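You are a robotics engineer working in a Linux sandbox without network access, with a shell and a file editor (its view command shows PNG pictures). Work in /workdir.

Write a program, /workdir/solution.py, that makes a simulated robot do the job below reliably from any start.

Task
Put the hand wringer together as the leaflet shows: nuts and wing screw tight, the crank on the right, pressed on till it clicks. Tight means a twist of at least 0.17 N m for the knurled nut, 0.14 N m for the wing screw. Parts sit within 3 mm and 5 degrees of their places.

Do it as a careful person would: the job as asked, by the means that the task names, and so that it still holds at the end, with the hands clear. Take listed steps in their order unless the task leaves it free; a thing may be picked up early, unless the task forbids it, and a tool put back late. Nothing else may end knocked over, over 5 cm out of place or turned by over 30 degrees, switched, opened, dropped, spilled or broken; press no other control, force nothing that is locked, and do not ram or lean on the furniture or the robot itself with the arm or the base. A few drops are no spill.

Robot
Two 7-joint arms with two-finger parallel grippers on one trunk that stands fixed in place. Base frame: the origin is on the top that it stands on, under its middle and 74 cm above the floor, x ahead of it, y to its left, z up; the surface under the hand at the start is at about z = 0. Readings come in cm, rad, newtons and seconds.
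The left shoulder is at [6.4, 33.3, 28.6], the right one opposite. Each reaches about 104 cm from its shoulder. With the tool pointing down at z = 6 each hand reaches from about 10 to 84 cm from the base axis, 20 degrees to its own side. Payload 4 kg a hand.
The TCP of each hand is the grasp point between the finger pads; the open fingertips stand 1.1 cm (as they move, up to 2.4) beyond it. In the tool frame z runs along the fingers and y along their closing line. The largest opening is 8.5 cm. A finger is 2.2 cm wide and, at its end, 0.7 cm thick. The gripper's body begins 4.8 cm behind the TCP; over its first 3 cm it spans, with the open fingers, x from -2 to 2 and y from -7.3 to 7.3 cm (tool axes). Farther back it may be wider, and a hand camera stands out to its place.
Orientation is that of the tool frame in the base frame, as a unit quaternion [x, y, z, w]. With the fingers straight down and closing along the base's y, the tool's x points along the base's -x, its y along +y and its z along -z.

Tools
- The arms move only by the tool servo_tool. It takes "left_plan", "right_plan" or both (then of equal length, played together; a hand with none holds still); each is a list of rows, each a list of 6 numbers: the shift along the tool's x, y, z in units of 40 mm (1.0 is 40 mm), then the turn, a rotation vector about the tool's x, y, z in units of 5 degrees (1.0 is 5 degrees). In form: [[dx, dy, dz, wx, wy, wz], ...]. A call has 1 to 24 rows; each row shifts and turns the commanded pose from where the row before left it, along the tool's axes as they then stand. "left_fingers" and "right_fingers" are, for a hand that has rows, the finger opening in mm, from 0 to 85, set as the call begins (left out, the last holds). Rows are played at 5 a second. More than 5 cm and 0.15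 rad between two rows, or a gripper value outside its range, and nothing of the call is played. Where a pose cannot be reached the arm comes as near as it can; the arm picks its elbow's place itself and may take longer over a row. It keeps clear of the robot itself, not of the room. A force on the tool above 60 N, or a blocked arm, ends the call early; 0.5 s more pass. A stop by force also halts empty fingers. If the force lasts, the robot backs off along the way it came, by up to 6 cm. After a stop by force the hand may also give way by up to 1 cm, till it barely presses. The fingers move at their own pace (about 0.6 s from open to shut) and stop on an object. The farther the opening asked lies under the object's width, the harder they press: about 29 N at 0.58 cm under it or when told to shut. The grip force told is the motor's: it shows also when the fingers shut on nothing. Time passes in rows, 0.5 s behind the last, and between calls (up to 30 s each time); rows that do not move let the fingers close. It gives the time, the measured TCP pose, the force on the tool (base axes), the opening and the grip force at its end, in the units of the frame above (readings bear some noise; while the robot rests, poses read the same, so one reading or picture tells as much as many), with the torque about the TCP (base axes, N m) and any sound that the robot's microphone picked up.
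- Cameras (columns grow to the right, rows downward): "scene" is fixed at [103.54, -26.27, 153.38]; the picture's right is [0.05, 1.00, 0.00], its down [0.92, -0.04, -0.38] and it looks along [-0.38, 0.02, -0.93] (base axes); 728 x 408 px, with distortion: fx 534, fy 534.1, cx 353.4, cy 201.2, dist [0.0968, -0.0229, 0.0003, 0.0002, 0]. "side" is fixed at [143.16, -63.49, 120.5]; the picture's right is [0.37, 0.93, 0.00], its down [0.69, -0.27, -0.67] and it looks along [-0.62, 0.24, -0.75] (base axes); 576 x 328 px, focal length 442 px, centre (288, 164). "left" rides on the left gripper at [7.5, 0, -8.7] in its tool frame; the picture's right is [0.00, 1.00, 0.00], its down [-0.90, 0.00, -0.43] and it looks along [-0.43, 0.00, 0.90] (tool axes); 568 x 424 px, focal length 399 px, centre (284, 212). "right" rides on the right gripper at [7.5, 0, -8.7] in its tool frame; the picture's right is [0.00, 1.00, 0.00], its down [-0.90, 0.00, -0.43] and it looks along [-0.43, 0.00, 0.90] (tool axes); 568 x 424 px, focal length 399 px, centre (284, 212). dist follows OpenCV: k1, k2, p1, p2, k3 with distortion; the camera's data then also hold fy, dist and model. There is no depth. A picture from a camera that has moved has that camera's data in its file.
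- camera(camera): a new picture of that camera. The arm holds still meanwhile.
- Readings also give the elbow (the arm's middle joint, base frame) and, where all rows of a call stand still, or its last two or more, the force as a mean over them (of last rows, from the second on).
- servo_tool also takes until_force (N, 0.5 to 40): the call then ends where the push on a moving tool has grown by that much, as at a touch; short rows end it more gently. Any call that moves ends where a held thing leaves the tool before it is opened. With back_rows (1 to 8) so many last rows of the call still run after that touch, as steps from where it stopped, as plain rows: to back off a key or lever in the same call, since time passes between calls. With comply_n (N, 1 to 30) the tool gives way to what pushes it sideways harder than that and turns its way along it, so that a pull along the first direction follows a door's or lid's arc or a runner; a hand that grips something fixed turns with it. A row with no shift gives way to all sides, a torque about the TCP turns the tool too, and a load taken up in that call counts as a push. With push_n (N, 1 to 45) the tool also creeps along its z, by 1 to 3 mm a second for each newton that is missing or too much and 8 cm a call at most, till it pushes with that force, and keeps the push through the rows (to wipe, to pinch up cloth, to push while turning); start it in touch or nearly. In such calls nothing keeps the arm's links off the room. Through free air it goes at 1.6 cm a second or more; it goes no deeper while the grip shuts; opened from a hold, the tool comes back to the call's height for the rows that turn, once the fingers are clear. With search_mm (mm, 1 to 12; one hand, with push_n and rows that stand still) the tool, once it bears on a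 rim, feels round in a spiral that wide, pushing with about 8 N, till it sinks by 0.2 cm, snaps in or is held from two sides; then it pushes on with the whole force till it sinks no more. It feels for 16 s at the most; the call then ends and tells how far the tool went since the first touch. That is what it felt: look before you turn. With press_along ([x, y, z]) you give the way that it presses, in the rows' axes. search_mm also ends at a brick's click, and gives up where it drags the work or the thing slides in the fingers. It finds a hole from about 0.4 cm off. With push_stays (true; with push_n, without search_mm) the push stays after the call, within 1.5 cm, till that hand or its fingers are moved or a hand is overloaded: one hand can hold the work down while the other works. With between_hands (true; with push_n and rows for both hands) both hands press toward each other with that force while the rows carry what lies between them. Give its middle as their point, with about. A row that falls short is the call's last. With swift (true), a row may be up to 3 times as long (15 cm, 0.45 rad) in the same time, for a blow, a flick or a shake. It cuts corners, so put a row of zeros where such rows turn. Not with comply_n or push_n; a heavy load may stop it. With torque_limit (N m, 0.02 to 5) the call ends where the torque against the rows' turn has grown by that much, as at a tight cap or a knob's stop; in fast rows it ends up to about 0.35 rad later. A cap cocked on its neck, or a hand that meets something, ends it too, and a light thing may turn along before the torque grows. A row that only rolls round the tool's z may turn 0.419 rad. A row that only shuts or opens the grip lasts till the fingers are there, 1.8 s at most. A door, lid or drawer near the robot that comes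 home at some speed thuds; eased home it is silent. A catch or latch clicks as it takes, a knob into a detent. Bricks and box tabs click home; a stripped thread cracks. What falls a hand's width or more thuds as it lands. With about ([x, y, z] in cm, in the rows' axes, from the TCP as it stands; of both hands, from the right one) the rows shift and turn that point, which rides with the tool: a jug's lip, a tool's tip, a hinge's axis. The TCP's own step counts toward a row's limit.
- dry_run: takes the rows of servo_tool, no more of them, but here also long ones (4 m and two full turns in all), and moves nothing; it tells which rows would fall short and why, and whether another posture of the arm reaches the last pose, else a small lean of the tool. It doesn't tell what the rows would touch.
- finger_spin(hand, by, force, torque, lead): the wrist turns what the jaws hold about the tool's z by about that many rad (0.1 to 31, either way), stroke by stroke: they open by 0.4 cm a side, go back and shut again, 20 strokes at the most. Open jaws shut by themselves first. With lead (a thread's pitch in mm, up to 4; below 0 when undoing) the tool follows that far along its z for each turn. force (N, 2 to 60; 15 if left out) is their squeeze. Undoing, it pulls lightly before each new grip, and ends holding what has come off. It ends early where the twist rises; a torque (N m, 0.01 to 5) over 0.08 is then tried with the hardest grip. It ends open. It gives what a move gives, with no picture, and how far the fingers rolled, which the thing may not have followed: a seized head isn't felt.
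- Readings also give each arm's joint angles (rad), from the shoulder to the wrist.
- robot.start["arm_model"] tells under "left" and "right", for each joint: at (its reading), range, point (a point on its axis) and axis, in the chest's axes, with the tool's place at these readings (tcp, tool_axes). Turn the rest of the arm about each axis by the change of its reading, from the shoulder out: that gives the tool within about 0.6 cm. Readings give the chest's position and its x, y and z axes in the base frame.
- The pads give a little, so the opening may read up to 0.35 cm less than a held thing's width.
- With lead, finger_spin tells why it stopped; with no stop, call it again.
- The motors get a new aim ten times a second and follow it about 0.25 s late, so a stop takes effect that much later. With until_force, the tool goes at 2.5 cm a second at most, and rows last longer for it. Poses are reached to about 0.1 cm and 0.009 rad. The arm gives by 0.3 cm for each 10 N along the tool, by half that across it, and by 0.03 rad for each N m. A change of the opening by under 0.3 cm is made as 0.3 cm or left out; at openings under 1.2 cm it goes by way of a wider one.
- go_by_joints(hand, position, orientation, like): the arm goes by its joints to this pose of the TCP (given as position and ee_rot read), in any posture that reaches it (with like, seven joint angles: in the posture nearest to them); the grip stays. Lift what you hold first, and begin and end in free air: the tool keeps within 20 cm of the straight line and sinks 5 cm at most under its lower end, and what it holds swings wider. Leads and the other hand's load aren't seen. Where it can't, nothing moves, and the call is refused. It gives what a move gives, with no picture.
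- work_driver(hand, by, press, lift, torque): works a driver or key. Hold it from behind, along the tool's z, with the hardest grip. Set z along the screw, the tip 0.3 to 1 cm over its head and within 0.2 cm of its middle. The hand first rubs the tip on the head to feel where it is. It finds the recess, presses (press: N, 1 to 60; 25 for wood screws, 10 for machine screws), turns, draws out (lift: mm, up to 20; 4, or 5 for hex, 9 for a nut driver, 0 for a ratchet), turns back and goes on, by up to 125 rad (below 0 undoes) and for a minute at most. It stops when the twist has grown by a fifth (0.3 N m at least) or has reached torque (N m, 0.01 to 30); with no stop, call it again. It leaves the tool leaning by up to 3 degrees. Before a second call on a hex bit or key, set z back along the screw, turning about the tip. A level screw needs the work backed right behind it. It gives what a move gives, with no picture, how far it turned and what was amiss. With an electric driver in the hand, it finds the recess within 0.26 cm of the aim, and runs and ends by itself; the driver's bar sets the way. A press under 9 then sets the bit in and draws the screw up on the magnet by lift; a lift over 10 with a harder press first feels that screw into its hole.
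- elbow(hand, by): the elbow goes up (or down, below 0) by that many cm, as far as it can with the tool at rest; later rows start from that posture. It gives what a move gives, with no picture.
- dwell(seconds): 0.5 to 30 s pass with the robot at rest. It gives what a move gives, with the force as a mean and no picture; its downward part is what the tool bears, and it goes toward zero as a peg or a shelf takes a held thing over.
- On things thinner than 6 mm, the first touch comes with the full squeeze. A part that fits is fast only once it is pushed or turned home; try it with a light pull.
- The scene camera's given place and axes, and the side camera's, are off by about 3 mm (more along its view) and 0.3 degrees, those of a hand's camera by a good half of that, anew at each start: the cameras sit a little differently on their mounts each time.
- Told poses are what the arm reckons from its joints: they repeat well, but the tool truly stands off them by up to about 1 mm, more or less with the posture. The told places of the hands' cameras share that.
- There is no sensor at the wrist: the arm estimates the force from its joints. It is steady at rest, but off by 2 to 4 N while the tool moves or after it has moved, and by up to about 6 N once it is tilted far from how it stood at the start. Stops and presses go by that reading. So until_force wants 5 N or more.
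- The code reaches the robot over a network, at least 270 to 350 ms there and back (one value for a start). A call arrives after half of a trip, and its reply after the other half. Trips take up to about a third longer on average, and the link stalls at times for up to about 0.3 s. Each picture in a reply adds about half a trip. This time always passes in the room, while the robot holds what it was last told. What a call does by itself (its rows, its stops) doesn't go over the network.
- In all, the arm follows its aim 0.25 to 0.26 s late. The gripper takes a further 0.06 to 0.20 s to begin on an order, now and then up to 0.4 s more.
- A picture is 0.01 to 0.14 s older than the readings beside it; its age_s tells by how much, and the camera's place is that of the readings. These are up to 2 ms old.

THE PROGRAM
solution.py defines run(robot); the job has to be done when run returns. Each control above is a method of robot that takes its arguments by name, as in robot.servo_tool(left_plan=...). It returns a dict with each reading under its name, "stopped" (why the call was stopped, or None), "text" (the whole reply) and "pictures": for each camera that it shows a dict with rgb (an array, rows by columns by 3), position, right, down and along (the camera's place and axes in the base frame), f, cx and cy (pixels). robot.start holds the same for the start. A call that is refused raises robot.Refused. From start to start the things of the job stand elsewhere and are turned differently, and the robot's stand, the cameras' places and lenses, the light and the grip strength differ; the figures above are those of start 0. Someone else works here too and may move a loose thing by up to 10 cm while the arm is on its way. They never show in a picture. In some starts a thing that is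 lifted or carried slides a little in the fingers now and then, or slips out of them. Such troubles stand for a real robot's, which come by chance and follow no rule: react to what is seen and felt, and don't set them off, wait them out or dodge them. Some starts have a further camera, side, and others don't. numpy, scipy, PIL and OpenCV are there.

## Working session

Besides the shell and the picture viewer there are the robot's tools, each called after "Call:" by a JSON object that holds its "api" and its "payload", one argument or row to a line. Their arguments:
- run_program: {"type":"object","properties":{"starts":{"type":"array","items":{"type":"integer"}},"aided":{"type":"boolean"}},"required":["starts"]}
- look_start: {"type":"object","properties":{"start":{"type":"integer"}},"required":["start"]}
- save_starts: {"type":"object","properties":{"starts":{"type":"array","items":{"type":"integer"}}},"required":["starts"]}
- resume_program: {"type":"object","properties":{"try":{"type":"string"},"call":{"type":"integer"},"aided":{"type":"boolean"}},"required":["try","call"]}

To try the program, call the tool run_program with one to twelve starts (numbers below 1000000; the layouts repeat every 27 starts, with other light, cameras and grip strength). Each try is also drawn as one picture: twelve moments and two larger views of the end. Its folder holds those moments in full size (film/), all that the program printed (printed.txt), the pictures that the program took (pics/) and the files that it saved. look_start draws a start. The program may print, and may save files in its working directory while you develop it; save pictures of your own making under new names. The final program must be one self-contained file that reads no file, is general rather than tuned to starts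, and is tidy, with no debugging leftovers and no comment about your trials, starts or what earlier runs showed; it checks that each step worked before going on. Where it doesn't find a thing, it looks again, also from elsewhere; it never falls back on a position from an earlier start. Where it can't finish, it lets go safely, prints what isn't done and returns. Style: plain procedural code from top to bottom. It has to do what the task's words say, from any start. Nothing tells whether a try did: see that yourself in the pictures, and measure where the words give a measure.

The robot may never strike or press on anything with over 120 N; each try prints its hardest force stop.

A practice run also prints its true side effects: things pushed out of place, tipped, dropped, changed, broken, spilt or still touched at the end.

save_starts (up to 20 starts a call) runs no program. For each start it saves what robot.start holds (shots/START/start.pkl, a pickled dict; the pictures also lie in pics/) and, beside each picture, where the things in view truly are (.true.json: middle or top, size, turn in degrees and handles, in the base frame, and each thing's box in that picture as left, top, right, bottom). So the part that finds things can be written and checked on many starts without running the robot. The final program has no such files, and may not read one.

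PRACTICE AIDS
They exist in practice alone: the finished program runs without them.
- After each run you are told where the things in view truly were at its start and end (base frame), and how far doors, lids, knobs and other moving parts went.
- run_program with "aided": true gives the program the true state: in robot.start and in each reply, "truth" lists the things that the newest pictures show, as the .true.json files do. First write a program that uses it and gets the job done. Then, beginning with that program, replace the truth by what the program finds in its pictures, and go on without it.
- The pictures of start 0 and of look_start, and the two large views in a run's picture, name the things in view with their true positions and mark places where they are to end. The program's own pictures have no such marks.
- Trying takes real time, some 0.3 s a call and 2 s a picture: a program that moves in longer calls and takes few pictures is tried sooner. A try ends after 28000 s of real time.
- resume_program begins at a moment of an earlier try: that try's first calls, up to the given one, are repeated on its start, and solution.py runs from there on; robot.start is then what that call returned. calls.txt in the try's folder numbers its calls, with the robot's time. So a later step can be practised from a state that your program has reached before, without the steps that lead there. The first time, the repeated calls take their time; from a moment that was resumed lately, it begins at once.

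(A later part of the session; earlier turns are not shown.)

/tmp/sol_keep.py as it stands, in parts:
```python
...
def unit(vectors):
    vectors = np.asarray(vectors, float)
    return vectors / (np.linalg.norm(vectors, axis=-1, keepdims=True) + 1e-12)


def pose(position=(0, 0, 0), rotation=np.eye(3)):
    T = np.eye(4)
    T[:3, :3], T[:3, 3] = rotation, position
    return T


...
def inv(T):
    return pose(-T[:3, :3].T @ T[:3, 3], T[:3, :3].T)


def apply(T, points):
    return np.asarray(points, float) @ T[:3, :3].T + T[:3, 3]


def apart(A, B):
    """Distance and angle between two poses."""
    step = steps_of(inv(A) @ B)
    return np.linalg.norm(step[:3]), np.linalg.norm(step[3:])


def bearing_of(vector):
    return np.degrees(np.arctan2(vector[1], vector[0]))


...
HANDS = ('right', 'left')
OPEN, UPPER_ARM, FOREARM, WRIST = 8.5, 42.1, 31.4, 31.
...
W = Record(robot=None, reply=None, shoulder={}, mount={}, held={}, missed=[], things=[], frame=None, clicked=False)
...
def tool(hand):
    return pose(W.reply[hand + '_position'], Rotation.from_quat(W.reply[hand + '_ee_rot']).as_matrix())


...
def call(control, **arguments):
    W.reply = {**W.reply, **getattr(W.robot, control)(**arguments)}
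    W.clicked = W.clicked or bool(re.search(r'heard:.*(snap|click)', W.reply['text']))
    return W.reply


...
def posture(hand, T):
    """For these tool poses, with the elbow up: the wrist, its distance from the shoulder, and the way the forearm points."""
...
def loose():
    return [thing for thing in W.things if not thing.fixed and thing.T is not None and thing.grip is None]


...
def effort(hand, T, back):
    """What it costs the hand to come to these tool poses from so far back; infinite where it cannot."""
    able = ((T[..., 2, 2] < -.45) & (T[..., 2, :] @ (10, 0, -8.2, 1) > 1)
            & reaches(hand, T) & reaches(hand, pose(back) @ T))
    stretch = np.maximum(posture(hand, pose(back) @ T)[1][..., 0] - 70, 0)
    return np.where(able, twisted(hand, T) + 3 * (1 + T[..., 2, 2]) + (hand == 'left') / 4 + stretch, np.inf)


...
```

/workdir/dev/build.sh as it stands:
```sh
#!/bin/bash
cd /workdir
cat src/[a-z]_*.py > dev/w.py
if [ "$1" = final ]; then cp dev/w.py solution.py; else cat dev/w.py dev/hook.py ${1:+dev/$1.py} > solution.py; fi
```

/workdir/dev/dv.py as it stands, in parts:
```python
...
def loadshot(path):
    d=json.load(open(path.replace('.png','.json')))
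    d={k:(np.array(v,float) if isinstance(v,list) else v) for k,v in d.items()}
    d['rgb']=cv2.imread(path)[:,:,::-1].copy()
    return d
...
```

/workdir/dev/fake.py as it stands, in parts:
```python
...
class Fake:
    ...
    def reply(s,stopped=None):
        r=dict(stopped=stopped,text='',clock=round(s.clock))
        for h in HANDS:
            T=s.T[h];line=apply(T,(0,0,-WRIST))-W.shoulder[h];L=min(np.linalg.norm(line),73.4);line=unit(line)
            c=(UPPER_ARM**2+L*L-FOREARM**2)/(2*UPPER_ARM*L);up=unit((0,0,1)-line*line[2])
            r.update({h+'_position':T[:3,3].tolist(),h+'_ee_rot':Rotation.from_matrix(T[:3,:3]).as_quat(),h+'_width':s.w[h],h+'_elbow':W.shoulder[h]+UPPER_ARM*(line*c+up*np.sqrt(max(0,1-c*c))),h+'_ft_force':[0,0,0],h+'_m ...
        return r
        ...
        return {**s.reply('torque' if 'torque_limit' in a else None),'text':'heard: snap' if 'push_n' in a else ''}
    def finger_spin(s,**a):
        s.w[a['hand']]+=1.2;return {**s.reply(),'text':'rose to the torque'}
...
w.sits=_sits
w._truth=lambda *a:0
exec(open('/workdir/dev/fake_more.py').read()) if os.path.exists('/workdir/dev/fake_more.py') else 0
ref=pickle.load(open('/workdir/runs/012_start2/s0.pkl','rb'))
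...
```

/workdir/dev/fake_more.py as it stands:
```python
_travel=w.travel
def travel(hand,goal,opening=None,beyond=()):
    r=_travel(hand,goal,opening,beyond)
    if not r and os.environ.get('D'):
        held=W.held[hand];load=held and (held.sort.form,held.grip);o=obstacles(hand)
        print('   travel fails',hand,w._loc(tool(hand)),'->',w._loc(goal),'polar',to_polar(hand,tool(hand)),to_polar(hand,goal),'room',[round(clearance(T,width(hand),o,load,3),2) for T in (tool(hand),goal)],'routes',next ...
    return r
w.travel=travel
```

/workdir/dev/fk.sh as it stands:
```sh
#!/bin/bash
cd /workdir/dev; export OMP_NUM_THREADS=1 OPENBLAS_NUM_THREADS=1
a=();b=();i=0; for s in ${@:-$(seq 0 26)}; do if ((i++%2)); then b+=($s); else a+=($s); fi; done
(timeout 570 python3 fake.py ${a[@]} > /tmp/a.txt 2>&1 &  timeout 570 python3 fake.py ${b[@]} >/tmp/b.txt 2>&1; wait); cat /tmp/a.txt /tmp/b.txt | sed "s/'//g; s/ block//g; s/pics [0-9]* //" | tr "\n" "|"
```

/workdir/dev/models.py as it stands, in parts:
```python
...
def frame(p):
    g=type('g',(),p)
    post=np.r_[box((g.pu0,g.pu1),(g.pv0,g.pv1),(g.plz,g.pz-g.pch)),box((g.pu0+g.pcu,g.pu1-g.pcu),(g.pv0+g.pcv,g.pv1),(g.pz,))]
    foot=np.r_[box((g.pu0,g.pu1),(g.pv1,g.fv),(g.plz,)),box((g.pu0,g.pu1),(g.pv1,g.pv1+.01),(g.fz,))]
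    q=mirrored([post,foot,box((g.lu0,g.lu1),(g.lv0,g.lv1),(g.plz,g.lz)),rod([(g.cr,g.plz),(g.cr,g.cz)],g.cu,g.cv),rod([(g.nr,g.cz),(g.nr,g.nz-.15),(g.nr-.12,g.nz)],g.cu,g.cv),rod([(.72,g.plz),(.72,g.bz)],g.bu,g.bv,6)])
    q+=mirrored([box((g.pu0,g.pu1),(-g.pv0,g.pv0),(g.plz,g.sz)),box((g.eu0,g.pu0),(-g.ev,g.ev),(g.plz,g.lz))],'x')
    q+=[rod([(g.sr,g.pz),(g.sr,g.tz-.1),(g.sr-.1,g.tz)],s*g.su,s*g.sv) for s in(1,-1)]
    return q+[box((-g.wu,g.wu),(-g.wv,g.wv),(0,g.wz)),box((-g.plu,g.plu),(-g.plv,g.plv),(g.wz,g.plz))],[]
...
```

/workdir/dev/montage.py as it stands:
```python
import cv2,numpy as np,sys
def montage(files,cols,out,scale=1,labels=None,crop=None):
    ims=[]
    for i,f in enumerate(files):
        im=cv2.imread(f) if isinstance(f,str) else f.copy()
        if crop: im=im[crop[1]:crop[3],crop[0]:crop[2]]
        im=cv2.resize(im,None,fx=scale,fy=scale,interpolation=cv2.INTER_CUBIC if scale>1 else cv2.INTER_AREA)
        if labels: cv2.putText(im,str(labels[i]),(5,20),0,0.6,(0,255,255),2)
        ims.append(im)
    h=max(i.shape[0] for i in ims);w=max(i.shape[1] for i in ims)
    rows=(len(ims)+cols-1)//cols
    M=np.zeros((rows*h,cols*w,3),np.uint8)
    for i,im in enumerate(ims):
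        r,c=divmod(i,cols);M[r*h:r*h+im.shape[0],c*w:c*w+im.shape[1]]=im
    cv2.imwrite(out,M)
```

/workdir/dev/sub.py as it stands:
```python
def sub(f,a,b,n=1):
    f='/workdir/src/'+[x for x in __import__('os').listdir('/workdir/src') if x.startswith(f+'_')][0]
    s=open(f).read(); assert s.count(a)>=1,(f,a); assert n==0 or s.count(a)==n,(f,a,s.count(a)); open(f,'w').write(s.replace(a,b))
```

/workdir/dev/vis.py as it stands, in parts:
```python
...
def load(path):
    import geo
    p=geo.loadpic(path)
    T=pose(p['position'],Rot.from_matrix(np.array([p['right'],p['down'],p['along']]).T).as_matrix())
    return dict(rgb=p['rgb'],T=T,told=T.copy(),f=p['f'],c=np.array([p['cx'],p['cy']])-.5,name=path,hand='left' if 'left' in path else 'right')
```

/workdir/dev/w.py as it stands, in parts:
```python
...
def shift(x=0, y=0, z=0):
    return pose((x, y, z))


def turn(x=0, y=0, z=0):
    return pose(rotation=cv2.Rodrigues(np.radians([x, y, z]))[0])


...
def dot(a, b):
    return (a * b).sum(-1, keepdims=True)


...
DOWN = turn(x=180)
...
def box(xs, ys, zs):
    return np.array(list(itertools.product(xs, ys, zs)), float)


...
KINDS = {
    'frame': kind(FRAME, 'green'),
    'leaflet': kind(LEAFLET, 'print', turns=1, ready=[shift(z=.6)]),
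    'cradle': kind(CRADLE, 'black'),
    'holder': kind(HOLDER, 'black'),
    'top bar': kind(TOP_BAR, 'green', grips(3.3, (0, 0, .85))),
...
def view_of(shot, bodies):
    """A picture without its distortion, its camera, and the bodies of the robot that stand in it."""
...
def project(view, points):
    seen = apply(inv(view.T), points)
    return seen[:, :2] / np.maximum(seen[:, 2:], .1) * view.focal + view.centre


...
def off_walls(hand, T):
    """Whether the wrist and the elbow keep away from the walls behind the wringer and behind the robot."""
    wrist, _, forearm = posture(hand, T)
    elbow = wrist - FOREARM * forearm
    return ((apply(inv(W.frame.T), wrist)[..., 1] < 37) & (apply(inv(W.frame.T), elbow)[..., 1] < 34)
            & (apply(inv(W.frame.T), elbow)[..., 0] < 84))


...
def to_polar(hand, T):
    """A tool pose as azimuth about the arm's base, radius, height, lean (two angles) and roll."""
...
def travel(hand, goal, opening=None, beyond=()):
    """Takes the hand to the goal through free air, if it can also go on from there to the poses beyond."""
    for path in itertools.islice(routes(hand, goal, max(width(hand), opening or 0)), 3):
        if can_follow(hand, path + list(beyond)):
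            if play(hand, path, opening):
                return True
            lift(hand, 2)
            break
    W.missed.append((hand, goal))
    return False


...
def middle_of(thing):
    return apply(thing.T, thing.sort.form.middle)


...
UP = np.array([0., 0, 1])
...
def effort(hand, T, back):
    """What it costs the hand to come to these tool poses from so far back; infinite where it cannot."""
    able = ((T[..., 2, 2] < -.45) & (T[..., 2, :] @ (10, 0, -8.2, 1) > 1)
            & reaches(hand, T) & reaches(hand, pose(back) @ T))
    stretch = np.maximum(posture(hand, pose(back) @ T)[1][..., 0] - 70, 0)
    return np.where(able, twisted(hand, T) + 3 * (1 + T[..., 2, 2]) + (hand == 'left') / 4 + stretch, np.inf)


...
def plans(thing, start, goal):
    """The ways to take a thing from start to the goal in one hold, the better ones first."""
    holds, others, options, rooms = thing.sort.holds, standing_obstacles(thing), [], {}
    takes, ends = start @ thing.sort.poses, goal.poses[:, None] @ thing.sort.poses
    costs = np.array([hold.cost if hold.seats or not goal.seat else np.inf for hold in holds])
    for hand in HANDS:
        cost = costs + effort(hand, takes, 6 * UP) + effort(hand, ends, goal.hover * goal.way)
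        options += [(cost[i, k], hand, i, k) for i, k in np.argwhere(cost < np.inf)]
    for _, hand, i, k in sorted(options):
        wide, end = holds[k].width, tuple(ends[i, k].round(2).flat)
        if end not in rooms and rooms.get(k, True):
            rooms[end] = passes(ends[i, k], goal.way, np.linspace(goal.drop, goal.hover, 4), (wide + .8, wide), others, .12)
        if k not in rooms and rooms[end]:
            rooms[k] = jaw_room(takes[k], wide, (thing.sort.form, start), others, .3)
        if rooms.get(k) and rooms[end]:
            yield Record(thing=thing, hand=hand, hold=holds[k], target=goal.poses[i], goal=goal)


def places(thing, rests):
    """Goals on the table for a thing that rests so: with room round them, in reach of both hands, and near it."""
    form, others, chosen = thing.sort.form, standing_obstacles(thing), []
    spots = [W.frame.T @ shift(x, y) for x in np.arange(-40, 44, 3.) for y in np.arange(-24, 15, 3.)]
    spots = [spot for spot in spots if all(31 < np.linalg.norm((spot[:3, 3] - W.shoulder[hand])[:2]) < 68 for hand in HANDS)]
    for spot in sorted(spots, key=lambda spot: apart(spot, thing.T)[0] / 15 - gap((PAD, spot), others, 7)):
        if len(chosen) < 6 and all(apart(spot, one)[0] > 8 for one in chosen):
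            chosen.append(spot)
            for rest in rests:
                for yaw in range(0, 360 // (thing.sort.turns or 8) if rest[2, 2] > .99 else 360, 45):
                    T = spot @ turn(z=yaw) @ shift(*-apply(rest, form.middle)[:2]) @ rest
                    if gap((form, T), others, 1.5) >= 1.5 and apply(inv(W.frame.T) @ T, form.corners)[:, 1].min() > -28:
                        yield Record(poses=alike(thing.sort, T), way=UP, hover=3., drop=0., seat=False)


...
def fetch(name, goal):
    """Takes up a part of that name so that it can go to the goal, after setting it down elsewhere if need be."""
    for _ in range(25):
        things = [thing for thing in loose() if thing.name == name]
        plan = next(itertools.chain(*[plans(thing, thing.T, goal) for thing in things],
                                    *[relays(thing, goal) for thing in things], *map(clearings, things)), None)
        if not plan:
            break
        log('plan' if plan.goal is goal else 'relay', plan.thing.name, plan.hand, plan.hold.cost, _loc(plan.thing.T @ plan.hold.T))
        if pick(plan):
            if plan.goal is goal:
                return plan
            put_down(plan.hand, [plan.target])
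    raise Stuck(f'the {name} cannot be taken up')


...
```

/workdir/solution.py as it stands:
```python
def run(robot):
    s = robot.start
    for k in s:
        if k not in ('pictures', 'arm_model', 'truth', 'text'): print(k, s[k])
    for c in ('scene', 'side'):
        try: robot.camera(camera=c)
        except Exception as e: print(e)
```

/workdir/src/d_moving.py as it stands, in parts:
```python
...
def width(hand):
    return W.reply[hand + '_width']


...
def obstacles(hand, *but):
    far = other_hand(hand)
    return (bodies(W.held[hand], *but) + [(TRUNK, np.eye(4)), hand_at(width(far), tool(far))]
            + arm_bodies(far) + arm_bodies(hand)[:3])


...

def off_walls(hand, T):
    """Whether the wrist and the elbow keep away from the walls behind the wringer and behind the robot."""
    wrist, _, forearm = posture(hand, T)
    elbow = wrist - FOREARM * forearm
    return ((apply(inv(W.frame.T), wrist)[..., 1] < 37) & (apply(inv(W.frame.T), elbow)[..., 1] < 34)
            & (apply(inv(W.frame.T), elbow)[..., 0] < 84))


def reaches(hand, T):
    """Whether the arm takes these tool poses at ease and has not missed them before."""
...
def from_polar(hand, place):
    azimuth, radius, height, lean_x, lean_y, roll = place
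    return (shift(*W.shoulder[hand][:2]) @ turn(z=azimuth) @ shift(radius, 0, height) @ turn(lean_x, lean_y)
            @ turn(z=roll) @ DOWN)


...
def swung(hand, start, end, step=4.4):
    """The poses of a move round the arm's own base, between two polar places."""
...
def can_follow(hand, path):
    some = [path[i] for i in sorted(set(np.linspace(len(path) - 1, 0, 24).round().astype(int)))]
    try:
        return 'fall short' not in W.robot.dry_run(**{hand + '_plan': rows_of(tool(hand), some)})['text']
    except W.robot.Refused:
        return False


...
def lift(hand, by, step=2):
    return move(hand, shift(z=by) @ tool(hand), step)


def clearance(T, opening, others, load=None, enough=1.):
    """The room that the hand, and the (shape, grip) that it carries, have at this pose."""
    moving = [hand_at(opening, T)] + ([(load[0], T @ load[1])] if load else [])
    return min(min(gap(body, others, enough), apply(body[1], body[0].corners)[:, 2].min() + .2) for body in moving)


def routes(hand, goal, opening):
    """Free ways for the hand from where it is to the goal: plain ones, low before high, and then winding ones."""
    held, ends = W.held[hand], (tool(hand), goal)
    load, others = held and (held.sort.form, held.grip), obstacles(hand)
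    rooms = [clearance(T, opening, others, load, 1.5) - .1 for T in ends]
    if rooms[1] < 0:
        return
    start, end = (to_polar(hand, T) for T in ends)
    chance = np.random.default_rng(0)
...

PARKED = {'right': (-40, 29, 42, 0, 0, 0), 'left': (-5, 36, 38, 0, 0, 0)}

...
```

```bash
cd /workdir; cp /tmp/sol_keep.py solution.py; cat > dev/t_tmp.py <<'EOF'
from dv import *
import w
from w import *
import matplotlib; matplotlib.use('Agg')
EOF
cd dev; python3 t_tmp.py 2>&1 | tail -1; cat > t_tmp.py <<'EOF'
from dv import *
import w
from w import *
rows=[]
for f in sorted(glob.glob('/workdir/runs/01[5-9]*/v[0-9]*.pkl')+glob.glob('/workdir/runs/02*/v[0-9]*.pkl')):
    p=pickle.load(open(f,'rb')); s=p['state']; W.reply=p['reply']; W.shoulder=s['shoulder']
    F=next((t['T'] for t in s['things'] if t['name']=='frame'),None)
    if F is None: continue
    for h in HANDS:
        T=tool(h); wr,L,fa=posture(h,T); e0=wr-FOREARM*fa; e=np.array(W.reply[h+'_elbow']); line=unit(wr-W.shoulder[h])
        a,b=[unit((x-W.shoulder[h])-line*((x-W.shoulder[h])@line)) for x in (e0,e)]
        sw=np.degrees(np.arctan2(np.cross(a,b)@line,a@b)); q=W.reply[h+'_joint angles']
        rows.append((h=='left',sw,bearing_of(wr-W.shoulder[h]),np.linalg.norm((wr-W.shoulder[h])[:2]),L[0],*apply(inv(F),e),apply(inv(F),e0)[1],*q))
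R=np.array(rows); pickle.dump(R,open('/tmp/sw.pkl','wb'))
for left in (0,1):
    r=R[R[:,0]==left]; print('left' if left else 'right',len(r))
    for lo in range(-100,160,20):
        k=r[(r[:,2]>=lo)&(r[:,2]<lo+20)]
        if len(k): print(lo,len(k),'swivel',np.percentile(k[:,1],[0,10,50,90,100]).round(),'elbow y max',k[:,6].max().round(),'x max',k[:,5].max().round(),'model y max',k[:,8].max().round(), 'q1',np.degrees(np.percentile(k[:,9],[0,50,100])).round())
r=R[R[:,0]==0]; print(r[np.argsort(-r[:,6])[:12]].round(1))
EOF
python3 t_tmp.py
```

```text
ModuleNotFoundError: No module named 'matplotlib'
right 1148
-100 22 swivel [17. 17. 18. 19. 19.] elbow y max 35.0 x max 25.0 model y max 28.0 q1 [26. 27. 28.]
-80 59 swivel [13. 14. 14. 20. 20.] elbow y max 34.0 x max 29.0 model y max 25.0 q1 [-17. -17.  14.]
-60 104 swivel [-20.   0.   7.  11.  27.] elbow y max 36.0 x max 30.0 model y max 27.0 q1 [-64.  -9.  42.]
-40 131 swivel [-36. -11.   5.  13.  32.] elbow y max 36.0 x max 25.0 model y max 27.0 q1 [-58. -12.  45.]
-20 211 swivel [-56. -28.  -2.  20.  25.] elbow y max 29.0 x max 26.0 model y max 27.0 q1 [-43.  -0.  49.]
0 435 swivel [-54. -21.  -4.   5.  22.] elbow y max 43.0 x max 41.0 model y max 45.0 q1 [-26.  20.  95.]
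20 57 swivel [-13.  -5.   3.  14.  17.] elbow y max 31.0 x max 25.0 model y max 30.0 q1 [ 9. 28. 66.]
40 79 swivel [-25. -15.  -0.  18.  26.] elbow y max 35.0 x max 35.0 model y max 35.0 q1 [ 1. 45. 92.]
60 31 swivel [-29. -14.   2.  17.  24.] elbow y max 16.0 x max 50.0 model y max 17.0 q1 [-74.  66. 106.]
80 5 swivel [-1. -1. 10. 18. 24.] elbow y max 14.0 x max 34.0 model y max 15.0 q1 [65. 71. 88.]
120 8 swivel [-34. -34. -31. -29. -29.] elbow y max 43.0 x max 31.0 model y max 25.0 q1 [16. 16. 17.]
140 6 swivel [-26. -26. -25. -25. -25.] elbow y max 39.0 x max 29.0 model y max 26.0 q1 [16. 16. 16.]
left 1148
-100 27 swivel [-48. -29. -23. -17. -11.] elbow y max -10.0 x max 54.0 model y max -0.0 q1 [46. 69. 76.]
-80 297 swivel [-44. -33. -14.   6.  19.] elbow y max -4.0 x max 63.0 model y max -1.0 q1 [26. 64. 97.]
-60 72 swivel [-175.  -15.   -4.   93.  130.] elbow y max -14.0 x max 60.0 model y max -15.0 q1 [22. 54. 62.]
-40 277 swivel [-25. -21. -10.  -3.   3.] elbow y max -23.0 x max 60.0 model y max -24.0 q1 [-5. 16. 42.]
-20 474 swivel [-7. -2. -0.  3.  3.] elbow y max -23.0 x max 67.0 model y max -23.0 q1 [-19.  12.  40.]
[[  0.  -34.4 136.7  23.7  28.7  30.8  43.1  65.7  25.3   0.3  -0.5  -1.7   2.4   0.3   1.    0. ]
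 [  0.  -34.4 136.7  23.7  28.7  30.8  43.1  65.7  25.3   0.3  -0.5  -1.7   2.4   0.3   1.    0. ]
 [  0.  -34.2 136.4  23.8  28.7  30.7  43.   65.7  25.3   0.3  -0.5  -1.7   2.4   0.3   1.    0. ]
 [  0.  -34.2 136.4  23.8  28.7  30.7  43.   65.7  25.3   0.3  -0.5  -1.7   2.4   0.3   1.    0. ]
 [  0.   -6.5   6.6   5.4  29.6  41.3  43.   61.7  45.3  -0.   -0.7  -0.    2.4  -0.    0.7   1.1]
 [  0.  -28.5 138.   23.8  28.5  29.8  40.5  67.   25.4   0.3  -0.4  -1.8   2.4   0.4   1.1   0.4]
 [  0.  -28.5 138.1  23.7  28.5  29.8  40.5  67.   25.4   0.3  -0.4  -1.8   2.4   0.4   1.1   0.4]
 [  0.  -28.5 138.1  23.7  28.5  29.8  40.5  67.   25.4   0.3  -0.4  -1.8   2.4   0.4   1.1   0.4]
 [  0.  -28.5 138.   23.8  28.5  29.8  40.5  67.   25.4   0.3  -0.4  -1.8   2.4   0.4   1.1   0.4]
 [  0.  -25.6 140.5  23.4  28.1  28.9  39.4  67.6  25.7   0.3  -0.4  -1.8   2.4   0.4   1.1   0.8]
 [  0.  -25.6 140.5  23.4  28.1  28.9  39.4  67.6  25.7   0.3  -0.4  -1.8   2.4   0.4   1.1   0.8]
 [  0.  -25.4 140.4  23.4  28.1  28.9  39.3  67.6  25.7   0.3  -0.4  -1.8   2.4   0.4   1.1   0.8]]
```

```bash
cd /workdir/dev; cat > t_tmp.py <<'EOF'
from dv import *
import w
from w import *
shot=loadshot('/workdir/start0/pics/000_side.png'); v=view_of(shot,[])
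F=shift(39.59,-31.16)@turn(z=135)
im=cv2.resize(shot['rgb'][:,:,::-1],None,fx=2.4,fy=2.4,interpolation=cv2.INTER_CUBIC)
raw=loadshot('/workdir/shots/4/pics/000_side.png') if os.path.exists('/workdir/shots/4/pics/000_side.png') else None
def line(a,b,c):
    p=project(v,apply(F,np.linspace(a,b,30)))
    for q in p: cv2.circle(im,tuple((q*2.4+1).astype(int)),1,c,-1)
for x in (80,90): line((x,-100,0),(x,48,0),(255,0,0)); line((x,-100,-74),(x,48,-74),(0,0,255))
for x in (100,): line((x,-100,-74),(x,48,-74),(0,255,255))
for y in (-33,48): line((-80,y,0),(90,y,0),(0,255,0))
line((-80,-33,0),(-80,48,0),(255,255,0))
cv2.imwrite('/workdir/v/a.png',im)
EOF
python3 t_tmp.py
```

```text
(no output)
```

View /workdir/v/a.png

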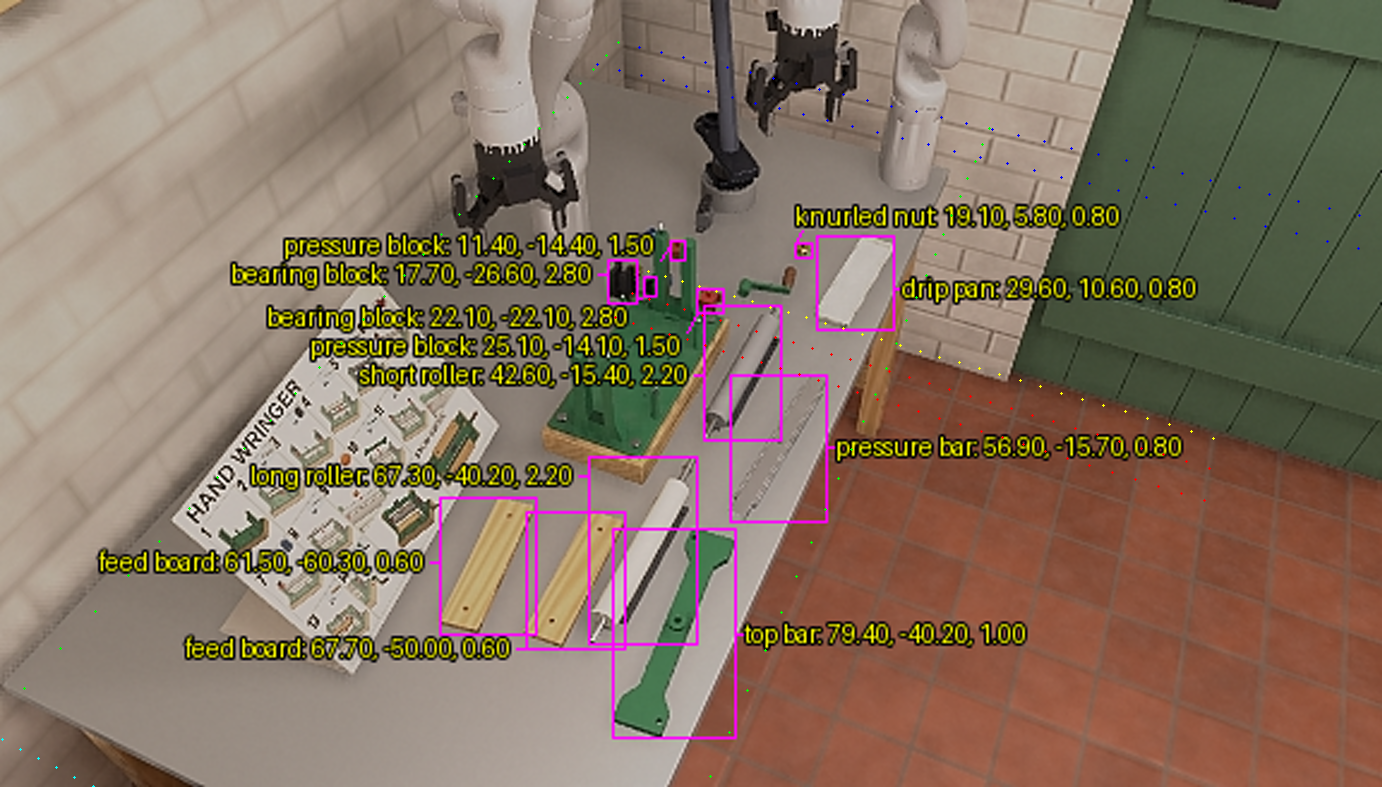

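```bash
cd /workdir
cd dev; python3 - <<'EOF'
from sub import sub
sub('d', '''    """Whether the wrist and the elbow keep away from the walls behind the wringer and behind the robot."""
    wrist, _, forearm = posture(hand, T)
    elbow = wrist - FOREARM * forearm
    return ((apply(inv(W.frame.T), wrist)[..., 1] < 37) & (apply(inv(W.frame.T), elbow)[..., 1] < 34)
            & (apply(inv(W.frame.T), elbow)[..., 0] < 84))
''', '''    """Whether the wrist and the elbow, also if it swivels, keep off the walls behind the wringer and the robot."""
    wrist, _, forearm = posture(hand, T)
    line = unit(wrist - W.shoulder[hand])
    along = line * dot(line, forearm)
    joints = [wrist - FOREARM * (along + np.cos(swivel) * (forearm - along) + np.sin(swivel) * np.cross(line, forearm))
              for swivel in np.radians([-35, 0, 35])]
    return (apply(inv(W.frame.T), joints + [wrist])[..., :2] < (90, 40)).all((0, -1))


def raise_elbow(hand):
    """The elbow lags when the arm swings round; this brings it back over the line from shoulder to wrist."""
    wrist, _, forearm = posture(hand, tool(hand))
    if np.linalg.norm(wrist - FOREARM * forearm - W.reply[hand + '_elbow']) > 7:
        call('elbow', hand=hand, by=30)
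''')
sub('d', '''    """Takes the hand to the goal through free air, if it can also go on from there to the poses beyond."""
''', '''    """Takes the hand to the goal through free air, if it can also go on from there to the poses beyond."""
    raise_elbow(hand)
''')
s=open('fake.py').read()
s=s.replace("    def finger_spin(s","    def elbow(s,**a): return s.reply()\n    def finger_spin(s")
s=s.replace("w._truth=lambda *a:0","w._truth=lambda *a:0")
open('fake.py','w').write(s)
open('fake_more.py','a').write('''
_play=w.play
def play(hand,path,*a,**k):
    t=W.held[hand]
    if t and os.environ.get('P') and len(path)>2 and 'until_force' not in k:
        L=[inv(W.frame.T)@T@t.grip for T in [tool(hand)]+path]
        m=np.array([apply(T,t.sort.form.middle) for T in L]); z=np.array([apply(T,t.sort.form.corners)[:,2].min() for T in L])
        d=np.linalg.norm(np.diff(m[:,:2],axis=0),axis=1); over=((np.abs(m[1:,0])<16)&(np.abs(m[1:,1])<8))
        if d.sum()>3 and (z.max()>10 or m[:,1].min()<min(m[0,1],m[-1,1],-20)-.5 or d[over].sum()>2): notes.append((f'{t.name[:6]}{hand[0]}',f'z{z.max():.0f} y{m[:,1].min():.0f} o{d[over].sum():.0f}'))
    return _play(hand,path,*a,**k)
w.play=play
''')
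EOF
cd ..; dev/build.sh x_a; P=1 dev/fk.sh 0 1 2 3 4 5 6 7 | tr '|' '\n'
```

```text
0 step 17 Stuck(the right arm finds no way back) sim 922 cpu 27 [drip pr z8 y-23 o0, r:bearing, bearinr z5 y-23 o0, bearinl z13 y7 o0, long rr z25 y-13 o17, short r z25 y-13 o11, r:spring, springr z5 y-21 o0, wing sl z28 y-10 o16, feed br z29 y5 o3]
2 ok sim 1011 cpu 34 [drip pr z5 y-33 o0, long rr z25 y-13 o17, short r z25 y-13 o11, pressur z5 y-21 o0, r:pressure, r:spring, springr z5 y-30 o0, wing sl z28 y-10 o16, MISHAP there is no way to carr, feed br z4 y-35 o0, feed br z34 y-27 o20]
4 step 17 Stuck(the right arm finds no way back) sim 892 cpu 25 [drip pr z5 y-36 o0, r:bearing, r:bearing, bearinr z5 y-24 o0, bearinl z13 y0 o0, long rr z25 y-13 o17, short r z25 y-13 o11, r:spring, springr z5 y-22 o0, knurlel z36 y-19 o24, wing sl z28 y-10 o16, feed br z21 y7 o4]
6 step 17 Stuck(the right arm finds no way back) sim 926 cpu 29 [drip pr z8 y-21 o0, bearinr z27 y6 o11, long rr z25 y-13 o17, short r z25 y-13 o11, r:pressure, pressul z24 y-29 o0, r:spring, springr z5 y-31 o0, knurlel z30 y-19 o18, wing sl z28 y-10 o16, feed br z40 y3 o3]
1 step 17 Stuck(the right arm finds no way back) sim 877 cpu 27 [drip pr z5 y-33 o0, bearinr z21 y7 o11, long rr z25 y-13 o17, short r z25 y-13 o11, springr z5 y-23 o0, knurler z25 y-7 o33, wing sl z28 y-10 o16, feed br z5 y-21 o0, feed br z30 y4 o6]
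3 ok sim 1002 cpu 34 [bearinr z21 y8 o8, long rr z25 y-13 o17, short r z25 y-13 o11, r:pressure, pressur z12 y-24 o0, pressur z5 y-32 o0, springr z5 y-25 o0, thrustr z13 y-23 o0, wing sl z28 y-10 o16, MISHAP there is no way to carr, feed br z4 y-30 o0, feed br z34 y-27 o20]
5 step 17 Stuck(the right arm finds no way back) sim 904 cpu 26 [r:bearing, bearinl z27 y-24 o16, bearinr z5 y-30 o0, long rr z25 y-13 o17, short r z25 y-13 o11, pressul z17 y-0 o0, springr z5 y-24 o0, wing sl z28 y-10 o16, feed br z35 y4 o10]
7 step 17 Stuck(the right arm finds no way back) sim 970 cpu 35 [bearinl z13 y0 o0, long rr z25 y-13 o17, short r z25 y-13 o11, r:pressure, r:spring, springr z5 y-22 o0, r:spring, knurler z25 y-8 o24, wing sl z28 y-10 o16, feed br z44 y7 o2]
```

```bash
cd /workdir/dev; cat >> fake_more.py <<'EOF'
_travel2=w.travel
def travel(hand,goal,opening=None,beyond=()):
    t=W.held[hand]
    if t and os.environ.get('Q'): print('   carry',t.name,hand,apply(inv(W.frame.T),middle_of(t)).round(),'->',apply(inv(W.frame.T)@goal@t.grip,t.sort.form.middle).round(),to_polar(hand,tool(hand)).round(),to_polar(hand,goal).round())
    return _travel2(hand,goal,opening,beyond)
w.travel=travel
EOF
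Q=1 P=1 D=1 python3 fake.py 4 | cut -c1-220; python3 - <<'EOF'
from dv import *
import w
from w import *
LAY=pickle.load(open('/workdir/dev/layouts.pkl','rb'))
P={}
for st in range(27):
    F=LAY[st][0][1]
    for n,T in LAY[st][1:]: P.setdefault(n,[]).append(apply(inv(F)@T,KINDS[n].form.middle)[:2])
for n,p in P.items(): print(n,np.min(p,0).round(),np.max(p,0).round())
EOF
```

```text
   carry drip pan right [ 28. -24.   5.] -> [ -0. -13.   6.] [52. 49.  6.  0. -0. 86.] [ 14.  44.   8.   0.   0. -59.]
   travel fails left [ 11.5  -15.27  28.09] [ 139.11  -20.7  -157.21] -> [17.92  9.22 12.67] [-180.  -12. -101.] polar [-51.29  57.98  28.09 -28.14 -35.11  21.29] [-76.06  59.77  12.67  11.27   4.12 110.06] room [3, np.f
   carry bearing block left [18.  9.  9.] -> [41. -3.  6.] [-76.  59.  12.   0.  -0.  20.] [-79.  33.   9.   0.  -0.  34.]
   carry bearing block right [41. -3.  7.] -> [-20.  -7.   8.] [ 78.  34.  11.   0.   0. -33.] [-8. 53. 12.  0. -0. 53.]
   carry bearing block left [22. 16.  7.] -> [23.  0.  8.] [-83.  60.  11. -11.  -5. 115.] [-70.  51.  12. -11.  -5. 115.]
   carry long roller right [-26. -13.   6.] -> [ 1.  0. 23.] [ -7.  63.   7.   0.   0. -38.] [  3.  34.  24.   0.   0. -48.]
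   carry short roller right [  9. -13.   6.] -> [ 0.  0. 23.] [ 26.  41.   7. -11.  -4. -71.] [  3.  33.  24.  -9.  -8. -48.]
   carry pressure block right [30.  4.  5.] -> [-20.  -7.   7.] [ 64.  23.   7.   5.  11. -25.] [ -8.  54.   8. -10.   7.  53.]
   carry pressure block left [21.  2.  6.] -> [26.  0.  7.] [-71.  54.   7.  12.   1. -83.] [-72.  48.   8.  11.   5. -63.]
   carry spring left [22.  7.  5.] -> [41. -3.  4.] [-76.  55.   7.   0.  -0.   2.] [-79.  34.   6.   0.  -0.   4.]
   carry spring right [41. -3.  5.] -> [-23.  -0.   7.] [78. 34.  7.  0.  0. -3.] [-16.  52.   9.   0.  -0.  61.]
   carry spring left [30.  9.  5.] -> [23.  0.  7.] [-83.  50.   7.   0.  -0.   7.] [-70.  51.   9.   0.   0. -65.]
   carry pressure bar right [ -2. -21.   5.] -> [ -0. -13.   6.] [ 17.  52.   7.   0.   0. -56.] [ 14.  44.   8.   0.   0. -59.]
   carry thrust pad right [19. -8.  4.] -> [ -0. -13.   6.] [ 40.  33.   7.   0.   0. -60.] [ 15.  44.   8.   0.   0. -15.]
   carry top bar right [-34. -21.   5.] -> [ -0. -13.   7.] [ -5.  73.   7.  -8.  -9. -42.] [ 15.  44.   8. -10.  -6. -60.]
   carry knurled nut left [29. 20.  5.] -> [-13. -15.   6.] [-90.  57.   7. -25. -25. -45.] [-49.  81.   8.  -7. -35. -11.]
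   carry knurled nut right [ 40. -13.   5.] -> [24. -9.  6.] [70. 42.  7.  0. -0.  5.] [ 48.  34.   8.   0.   0. -33.]
   carry wing screw left [41.  7.  7.] -> [ -0. -10.   8.] [-90.  41.  11. -17.  17.  45.] [-54.  70.  11. -19. -15. 129.]
   carry feed board right [-30.  -6.   5.] -> [ -5. -12.   7.] [-14.  61.   6.   0.   0. -32.] [  9.  46.   9. -12.  17. -54.]
   carry feed board right [-22.  15.   5.] -> [-0.  7. 13.] [-33.  46.   6.   0.   0.  -8.] [ -7.  29.  15.  17. -13. -38.]
   travel fails right [ 0.    8.63 17.83] [-159.    0.  180.] -> [-6.43 22.52 42.  ] [-180.    0. -175.] polar [ -8.84  27.82  17.83  16.95 -12.39 -36.16] [-40.  29.  42.   0.   0.  -0.] room [np.float64(1.25), 3] routes
   travel fails right [ 0.    8.63 21.83] [-159.    0.  180.] -> [-6.43 22.52 42.  ] [-180.    0. -175.] polar [ -8.84  27.82  21.83  16.95 -12.39 -36.16] [-40.  29.  42.   0.   0.  -0.] room [np.float64(1.41), 3] routes
   travel fails right [ 0.    8.63 27.83] [-159.    0.  180.] -> [-6.43 22.52 42.  ] [-180.    0. -175.] polar [ -8.84  27.82  27.83  16.95 -12.39 -36.16] [-40.  29.  42.   0.   0.  -0.] room [np.float64(2.39), 3] routes
4 step 17 Stuck('the right arm finds no way back') sim 892 pics 92 cpu 29 ['drip pr z5 y-36 o0', 'r:bearing block', 'r:bearing block', 'bearinr z5 y-24 o0', 'bearinl z13 y0 o0', 'long rr z25 y-13 o17', 'short r z25 y-13 
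leaflet [-45.  18.] [-25.  33.]
drip pan [ 28. -24.] [ 39. -20.]
bearing block [9. 6.] [31. 19.]
cradle [-27. -13.] [  9. -13.]
long roller [-26. -13.] [-26. -13.]
short roller [  9. -13.] [  9. -13.]
pressure block [10. -2.] [32. 13.]
spring [ 22. -13.] [44. 14.]
pressure bar [ -2. -25.] [  6. -21.]
thrust pad [17. -8.] [26.  5.]
top bar [-35. -24.] [-27. -20.]
feed board [-37.  -7.] [-22.  15.]
knurled nut [ 21. -17.] [46. 20.]
holder [41.  7.] [41.  7.]
wing screw [41.  7.] [41.  7.]
crank [ 29. -14.] [34. -8.]
```

```bash
cd /workdir/dev; python3 - <<'EOF'
from sub import sub
sub('d', '''def off_walls(hand, T):
    """Whether the wrist and the elbow, also if it swivels, keep off the walls behind the wringer and the robot."""''',
'''def off_walls(hand, T, swivel=16):
    """Whether the wrist and the elbow, also if it swivels, keep off the walls behind the wringer and the robot."""''')
sub('d', '''np.cos(swivel) * (forearm - along) + np.sin(swivel) * np.cross(line, forearm))
              for swivel in np.radians([-35, 0, 35])]
    return (apply(inv(W.frame.T), joints + [wrist])[..., :2] < (90, 40)).all((0, -1))''',
'''np.cos(angle) * (forearm - along) + np.sin(angle) * np.cross(line, forearm))
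              for angle in np.radians([-swivel, 0, swivel])]
    return (apply(inv(W.frame.T), joints + [wrist])[..., :2] < (90, 39)).all((0, -1))''')
sub('d', '''- W.reply[hand + '_elbow']) > 7:''', '''- W.reply[hand + '_elbow']) > 5:''')
p='/workdir/src/d_moving.py'; s=open(p).read()
i=s.index('def routes('); j=s.index('PARKED =')
s=s[:i]+'''def fall_risk(hand, places):
    """What a way through these polar places costs with a load: it is better low, beside the frame and off the table's edge."""
    azimuth, radius, z = np.concatenate([np.linspace(a, b, 8) for a, b in zip(places, places[1:])])[:, :3].T
    spots = np.c_[radius * np.cos(np.radians(azimuth)), radius * np.sin(np.radians(azimuth)), z] + W.shoulder[hand] * (1, 1, 0)
    x, y, z = apply(inv(W.frame.T), spots[1:]).T
    over = (np.abs(x) < 18) & (np.abs(y) < 10)
    return np.linalg.norm(np.diff(spots, axis=0), axis=1) @ (z / 4 + 4 * over + np.maximum(z / 3 - 22 - y, 0) ** 2)


def routes(hand, goal, opening):
    """Free ways for the hand from where it is to the goal: plain ones, low before high, and then winding ones."""
    held, ends = W.held[hand], (tool(hand), goal)
    load, others = held and (held.sort.form, held.grip), obstacles(hand)
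    rooms = [clearance(T, opening, others, load, 1.5) - .1 for T in ends]
    if rooms[1] < 0:
        return
    start, end = (to_polar(hand, T) for T in ends)
    chance, tried = np.random.default_rng(0), {}

    def roomy(T):
        need = min([1.3] + [room + .05 * apart(T, one)[0] for room, one in zip(rooms, ends)])
        return (need < 1.3 or off_walls(hand, T)) and clearance(T, opening, others, load, need) >= need

    def free(a, b):
        if (*a, *b) not in tried:
            shares = chance.permutation(np.linspace(0, 1, 2 * len(swung(hand, a, b)) + 2)[1:])
            tried[(*a, *b)] = all(roomy(from_polar(hand, a + (b - a) * share)) for share in shares)
        return tried[(*a, *b)]

    def through(places):
        legs = [swung(hand, a, b, 2.8 if held else 4.4) for a, b in zip(places, places[1:]) if np.abs(a - b).max() > .01]
        return [T for leg in legs for T in leg + leg[-1:]][:-1] or [goal]

    def raised(place, height):
        higher = [np.r_[place[0], place[1] + pull, max(height, place[2]), place[3:]]
                  for pull in sorted(np.arange(-21, 21.5, 1.5), key=abs)]
        return next((one for one in higher if reaches(hand, from_polar(hand, one))), place)

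    plain, corners = [[start, end]], box(range(-36, 45, 8), (-17, -12, -5, 4, 12, 16), (0,)) if held else []
    for height in (1, 10, 13, 16, 20, 28, 34, 40):
        first, last = raised(start, height), raised(end, height)
        plain.append([start, first, last, end])
        for corner in corners if height < 28 else ():
            corner = apply(W.frame.T, corner) + (0, 0, (first[2] + last[2]) / 2)
            before, after = (np.linalg.norm(corner - T[:3, 3]) for T in ends)
            place = np.r_[to_polar(hand, pose(corner) @ DOWN)[:3], (after * start + before * end)[3:] / (before + after)]
            plain.append([start, first, place, last, end])
    for places in sorted(plain, key=lambda places: fall_risk(hand, places) + 5 * len(places)) if held else plain:
        if (len(places) < 5 or reaches(hand, from_polar(hand, places[2]))) and all(map(free, places, places[1:])):
            yield through(places)
    trees = [[start]], [[end]]
    for trial in range(600):
        tree, facing_tree = trees[trial % 2], trees[1 - trial % 2]
        stem = tree[chance.integers(len(tree))]
        place = stem[-1] + chance.uniform() * ((0, 0, 16, 0, 0, 0) + chance.normal(size=6) * (10, 7, 8, 12, 12, 35))
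        if place[2] < 48 and abs(place[5]) < 170 and reaches(hand, from_polar(hand, place)) and free(stem[-1], place):
            tree.append(stem + [place])
            other = max(facing_tree, key=lambda way: way[-1][2] + 15 * chance.uniform())
            if free(place, other[-1]):
                yield through((tree[-1] + other[::-1])[::1 - 2 * (trial % 2)])


def travel(hand, goal, opening=None, beyond=()):
    """Takes the hand to the goal through free air, if it can also go on from there to the poses beyond.

    Near a wall it goes in short stages, and minds the elbow before each."""
    raise_elbow(hand)
    ways = itertools.islice(routes(hand, goal, max(width(hand), opening or 0)), 3)
    path = next((path for path in ways if can_follow(hand, path + list(beyond))), None)
    while path:
        count = max(4, np.argmin(np.r_[off_walls(hand, np.array(path), 45), False]))
        if not play(hand, path[:count], opening):
            lift(hand, 2)
            break
        path = path[count:]
        raise_elbow(hand)
        if not path:
            return True
    W.missed.append((hand, goal))
    return False


'''+s[j:]
open(p,'w').write(s)
sub('f', '''        cost = costs + effort(hand, takes, 6 * UP) + effort(hand, ends, goal.hover * goal.way)
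''', '''        cost = costs + effort(hand, takes, 6 * UP) + effort(hand, ends, goal.hover * goal.way) + turning
''')
sub('f', '''    costs = np.array([hold.cost if hold.seats or not goal.seat else np.inf for hold in holds])
''', '''    costs = np.array([hold.cost if hold.seats or not goal.seat else np.inf for hold in holds])
    turning = np.array([[apart(start, T)[1] * min(thing.sort.form.radius, 10) / 1500] for T in goal.poses])
''')
sub('g', '''        things = [thing for thing in loose() if thing.name == name]
''', '''        things = sorted((thing for thing in loose() if thing.name == name), key=lambda thing: apart(thing.T, goal.poses[0])[0])
''')
sub('f', "for y in np.arange(-24, 15, 3.)]", "for y in np.arange(-18, 15, 3.)]")
sub('f', "[:, 1].min() > -28:", "[:, 1].min() > -24:")
EOF
cd ..; dev/build.sh x_a; P=1 dev/fk.sh 0 1 2 3 4 5 6 7 | tr '|' '\n' | sed 's/long rr z25 y-13 o17, short r z25 y-13 o11, //'
```

```text
0 ok sim 1029 cpu 42 [r:bearing, r:spring, knurler z10 y-15 o5]
2 ok sim 1010 cpu 37 [r:pressure, r:spring]
4 ok sim 1030 cpu 45 [r:bearing, r:bearing, r:spring, knurlel z39 y-29 o21]
6 ok sim 1062 cpu 45 [bearinr z13 y10 o0, r:pressure, r:spring, knurlel z23 y19 o0, knurlel z26 y20 o0, knurlel z45 y-49 o20]
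1 ok sim 979 cpu 39 [bearinr z13 y11 o0, springr z5 y-21 o0, feed br z14 y-3 o0, feed br z13 y11 o0, feed br z13 y11 o0]
3 ok sim 1011 cpu 40 [bearinr z13 y11 o0, r:pressure, pressur z12 y-3 o0, pressul z29 y7 o0, springr z5 y-21 o0, feed br z14 y5 o0, feed br z13 y9 o0, feed br z13 y7 o3]
5 ok sim 1009 cpu 45 [r:bearing, springr z5 y-21 o0, knurler z25 y-1 o34]
7 ok sim 1064 cpu 42 [r:pressure, r:spring, r:spring, knurler z22 y11 o0, knurler z28 y-12 o4]
```

```bash
cd /workdir/dev; python3 - <<'EOF'
from sub import sub
sub('f', '''    able = ((T[..., 2, 2] < -.45) & (T[..., 2, :] @ (10, 0, -8.2, 1) > 1)
            & reaches(hand, T)''', '''    able = ((T[..., 2, 2] < -.45) & (T[..., 2, :] @ (10, 0, -8.2, 1) > 1)
            & (np.linalg.norm(T[..., :2, 3] - W.shoulder[hand][:2], axis=-1) < 79) & reaches(hand, T)''')
EOF
cd ..; dev/build.sh x_a; cd dev; (Q=1 P=1 D=1 python3 fake.py 5 7 | grep "knurl\|fails" | cut -c1-200 & Q=1 P=1 D=1 python3 fake.py 3 4 | grep "pressure bl\|knurl\|fails" | cut -c1-200; wait)
```

```text
   travel fails right [-6.43 22.52 42.  ] [-180.    0. -175.] -> [24.08  9.86 31.31] [135.   0. -45.] polar [-40.  29.  42.   0.  -0.  -0.] [ 51.09  15.27  31.31 -35.01 -28.27  38.91] room [3, 3] rout
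   carry pressure block right [18.  1. 13.] -> [38. -3.  4.] [ 39.  25.  15. -22.  10.  65.] [  71.   31.    6.   22.  -11. -116.]
   carry pressure block right [38. -3.  6.] -> [-20.  -7.   7.] [ 74.  32.   7.   0.   0. -29.] [-8. 53.  8.  0. -0. 53.]
   carry pressure block left [15. 13.  5.] -> [22.  9.  7.] [-78.  64.   7. -12.  -3. -76.] [-78.  56.   8. -10.  -7. -57.]
   carry knurled nut right [33. 12.  5.] -> [-20.  -2.   6.] [ 83.  18.   7.   6.  23. -13.] [-12.  51.   8.  -5.  23.  12.]
   carry knurled nut right [ 40. -17.   5.] -> [24. -9.  6.] [68. 45.  7.  0.  0. -8.] [ 48.  34.   8.   0.   0. -18.]
3 ok sim 1011 pics 101 cpu 42 ['bearinr z13 y11 o0', 'long rr z25 y-13 o17', 'short r z25 y-13 o11', 'r:pressure block', 'pressur z12 y-3 o0', 'pressul z29 y7 o0', 'springr z5 y-21 o0', 'feed br z14 y
   travel fails left [ 11.67 -15.3   28.09] [ 139.11  -20.7  -157.21] -> [17.92  9.22 12.67] [-180.  -12. -101.] polar [-51.28  57.81  28.09 -28.15 -35.11  21.28] [-76.06  59.77  12.67  11.27   4.12 1
   travel fails right [-6.43 22.52 42.  ] [-180.    0. -175.] -> [24.08  9.86 31.31] [135.   0. -45.] polar [-40.  29.  42.   0.  -0.   0.] [ 51.09  15.27  31.31 -35.01 -28.27  38.91] room [3, 3] rout
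   travel fails right [-6.43 22.52 42.  ] [-180.    0. -175.] -> [23.84  9.75 31.55] [139.11 -20.7  -67.21] polar [-40.  29.  42.   0.  -0.   0.] [ 50.16  15.35  31.55 -34.55 -28.83   9.84] room [3, 3
   carry pressure block right [30.  4.  6.] -> [-20.  -7.   7.] [ 64.  23.   7.   5.  11. -25.] [ -8.  54.   8. -10.   7.  53.]
   carry pressure block left [21.  2.  5.] -> [26.  0.  7.] [-71.  54.   7.  12.   1. -83.] [-72.  48.   8.  11.   5. -63.]
   travel fails right [-6.43 22.52 42.  ] [-180.    0. -175.] -> [23.12  9.31 32.36] [139.11  20.7  -22.79] polar [-40.  29.  42.   0.  -0.  -0.] [ 47.42  15.75  32.36 -33.14 -30.45  72.58] room [3, n
   carry knurled nut right [ 40. -13.   5.] -> [-13. -12.   6.] [ 70.  42.   7.   0.   0. -10.] [ 1. 51.  8.  0.  0. -1.]
   travel fails left [ 41.55 -44.76  38.  ] [-180.    0. -140.] -> [29.1  19.16  8.85] [180.  12. -90.] polar [-5. 36. 38.  0.  0.  0.] [-90.54  57.15   8.85  -8.41  -8.56 135.54] room [3, np.float64(
   travel fails left [ 41.55 -44.76  38.  ] [-180.    0. -140.] -> [29.89 19.75  8.85] [180.  12.  15.] polar [-5. 36. 38.  0.  0.  0.] [ -91.52   57.02    8.85   10.55   -5.72 -118.48] room [3, np.fl
   carry knurled nut left [29. 20.  5.] -> [23.  2.  6.] [ -91.   57.    7.    9.   -8. -134.] [-73.  52.   8.  12.   3. -77.]
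   travel fails right [-6.43 22.52 42.  ] [-180.    0. -175.] -> [24.08  9.86 31.31] [135.   0. -45.] polar [-40.  29.  42.   0.   0.  -0.] [ 51.09  15.27  31.31 -35.01 -28.27  38.91] room [3, 3] rout
   travel fails right [-6.43 22.52 42.  ] [-180.    0. -175.] -> [23.84  9.75 31.55] [139.11 -20.7  -67.21] polar [-40.  29.  42.   0.   0.  -0.] [ 50.16  15.35  31.55 -34.55 -28.83   9.84] room [3, 3
   carry knurled nut right [24. 14.  5.] -> [-22.   7.   6.] [ 53.  12.   7.   6.  36. -10.] [-22.  49.   8. -28.  22.  52.]
   carry knurled nut right [44. -4.  5.] -> [29.  2.  6.] [ 82.  37.   7.   0.   0. -13.] [ 61.  24.   8.   0.   0. -31.]
5 ok sim 1009 pics 102 cpu 50 ['r:bearing block', 'long rr z25 y-13 o17', 'short r z25 y-13 o11', 'springr z5 y-21 o0', 'knurler z25 y-1 o34']
   travel fails right [-6.43 22.52 42.  ] [-180.    0. -175.] -> [24.08  9.86 31.31] [135.   0. -45.] polar [-40.  29.  42.   0.  -0.  -0.] [ 51.09  15.27  31.31 -35.01 -28.27  38.91] room [3, 3] rout
   travel fails right [-6.43 22.52 42.  ] [-180.    0. -175.] -> [23.84  9.75 31.55] [139.11 -20.7  -67.21] polar [-40.  29.  42.   0.  -0.  -0.] [ 50.16  15.35  31.55 -34.55 -28.83   9.84] room [3, 3
   carry knurled nut right [35. 18.  5.] -> [-20.  -2.   6.] [109.  15.   7. -12.  21.  31.] [-12.  51.   8.  -5.  23.  12.]
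   carry knurled nut right [ 40. -15.   5.] -> [24. -9.  6.] [ 69.  44.   7.   0.   0. -10.] [ 48.  34.   8.   0.   0. -18.]
7 ok sim 1064 pics 106 cpu 43 ['long rr z25 y-13 o17', 'short r z25 y-13 o11', 'r:pressure block', 'r:spring', 'r:spring', 'knurler z22 y11 o0', 'knurler z28 y-12 o4']
```

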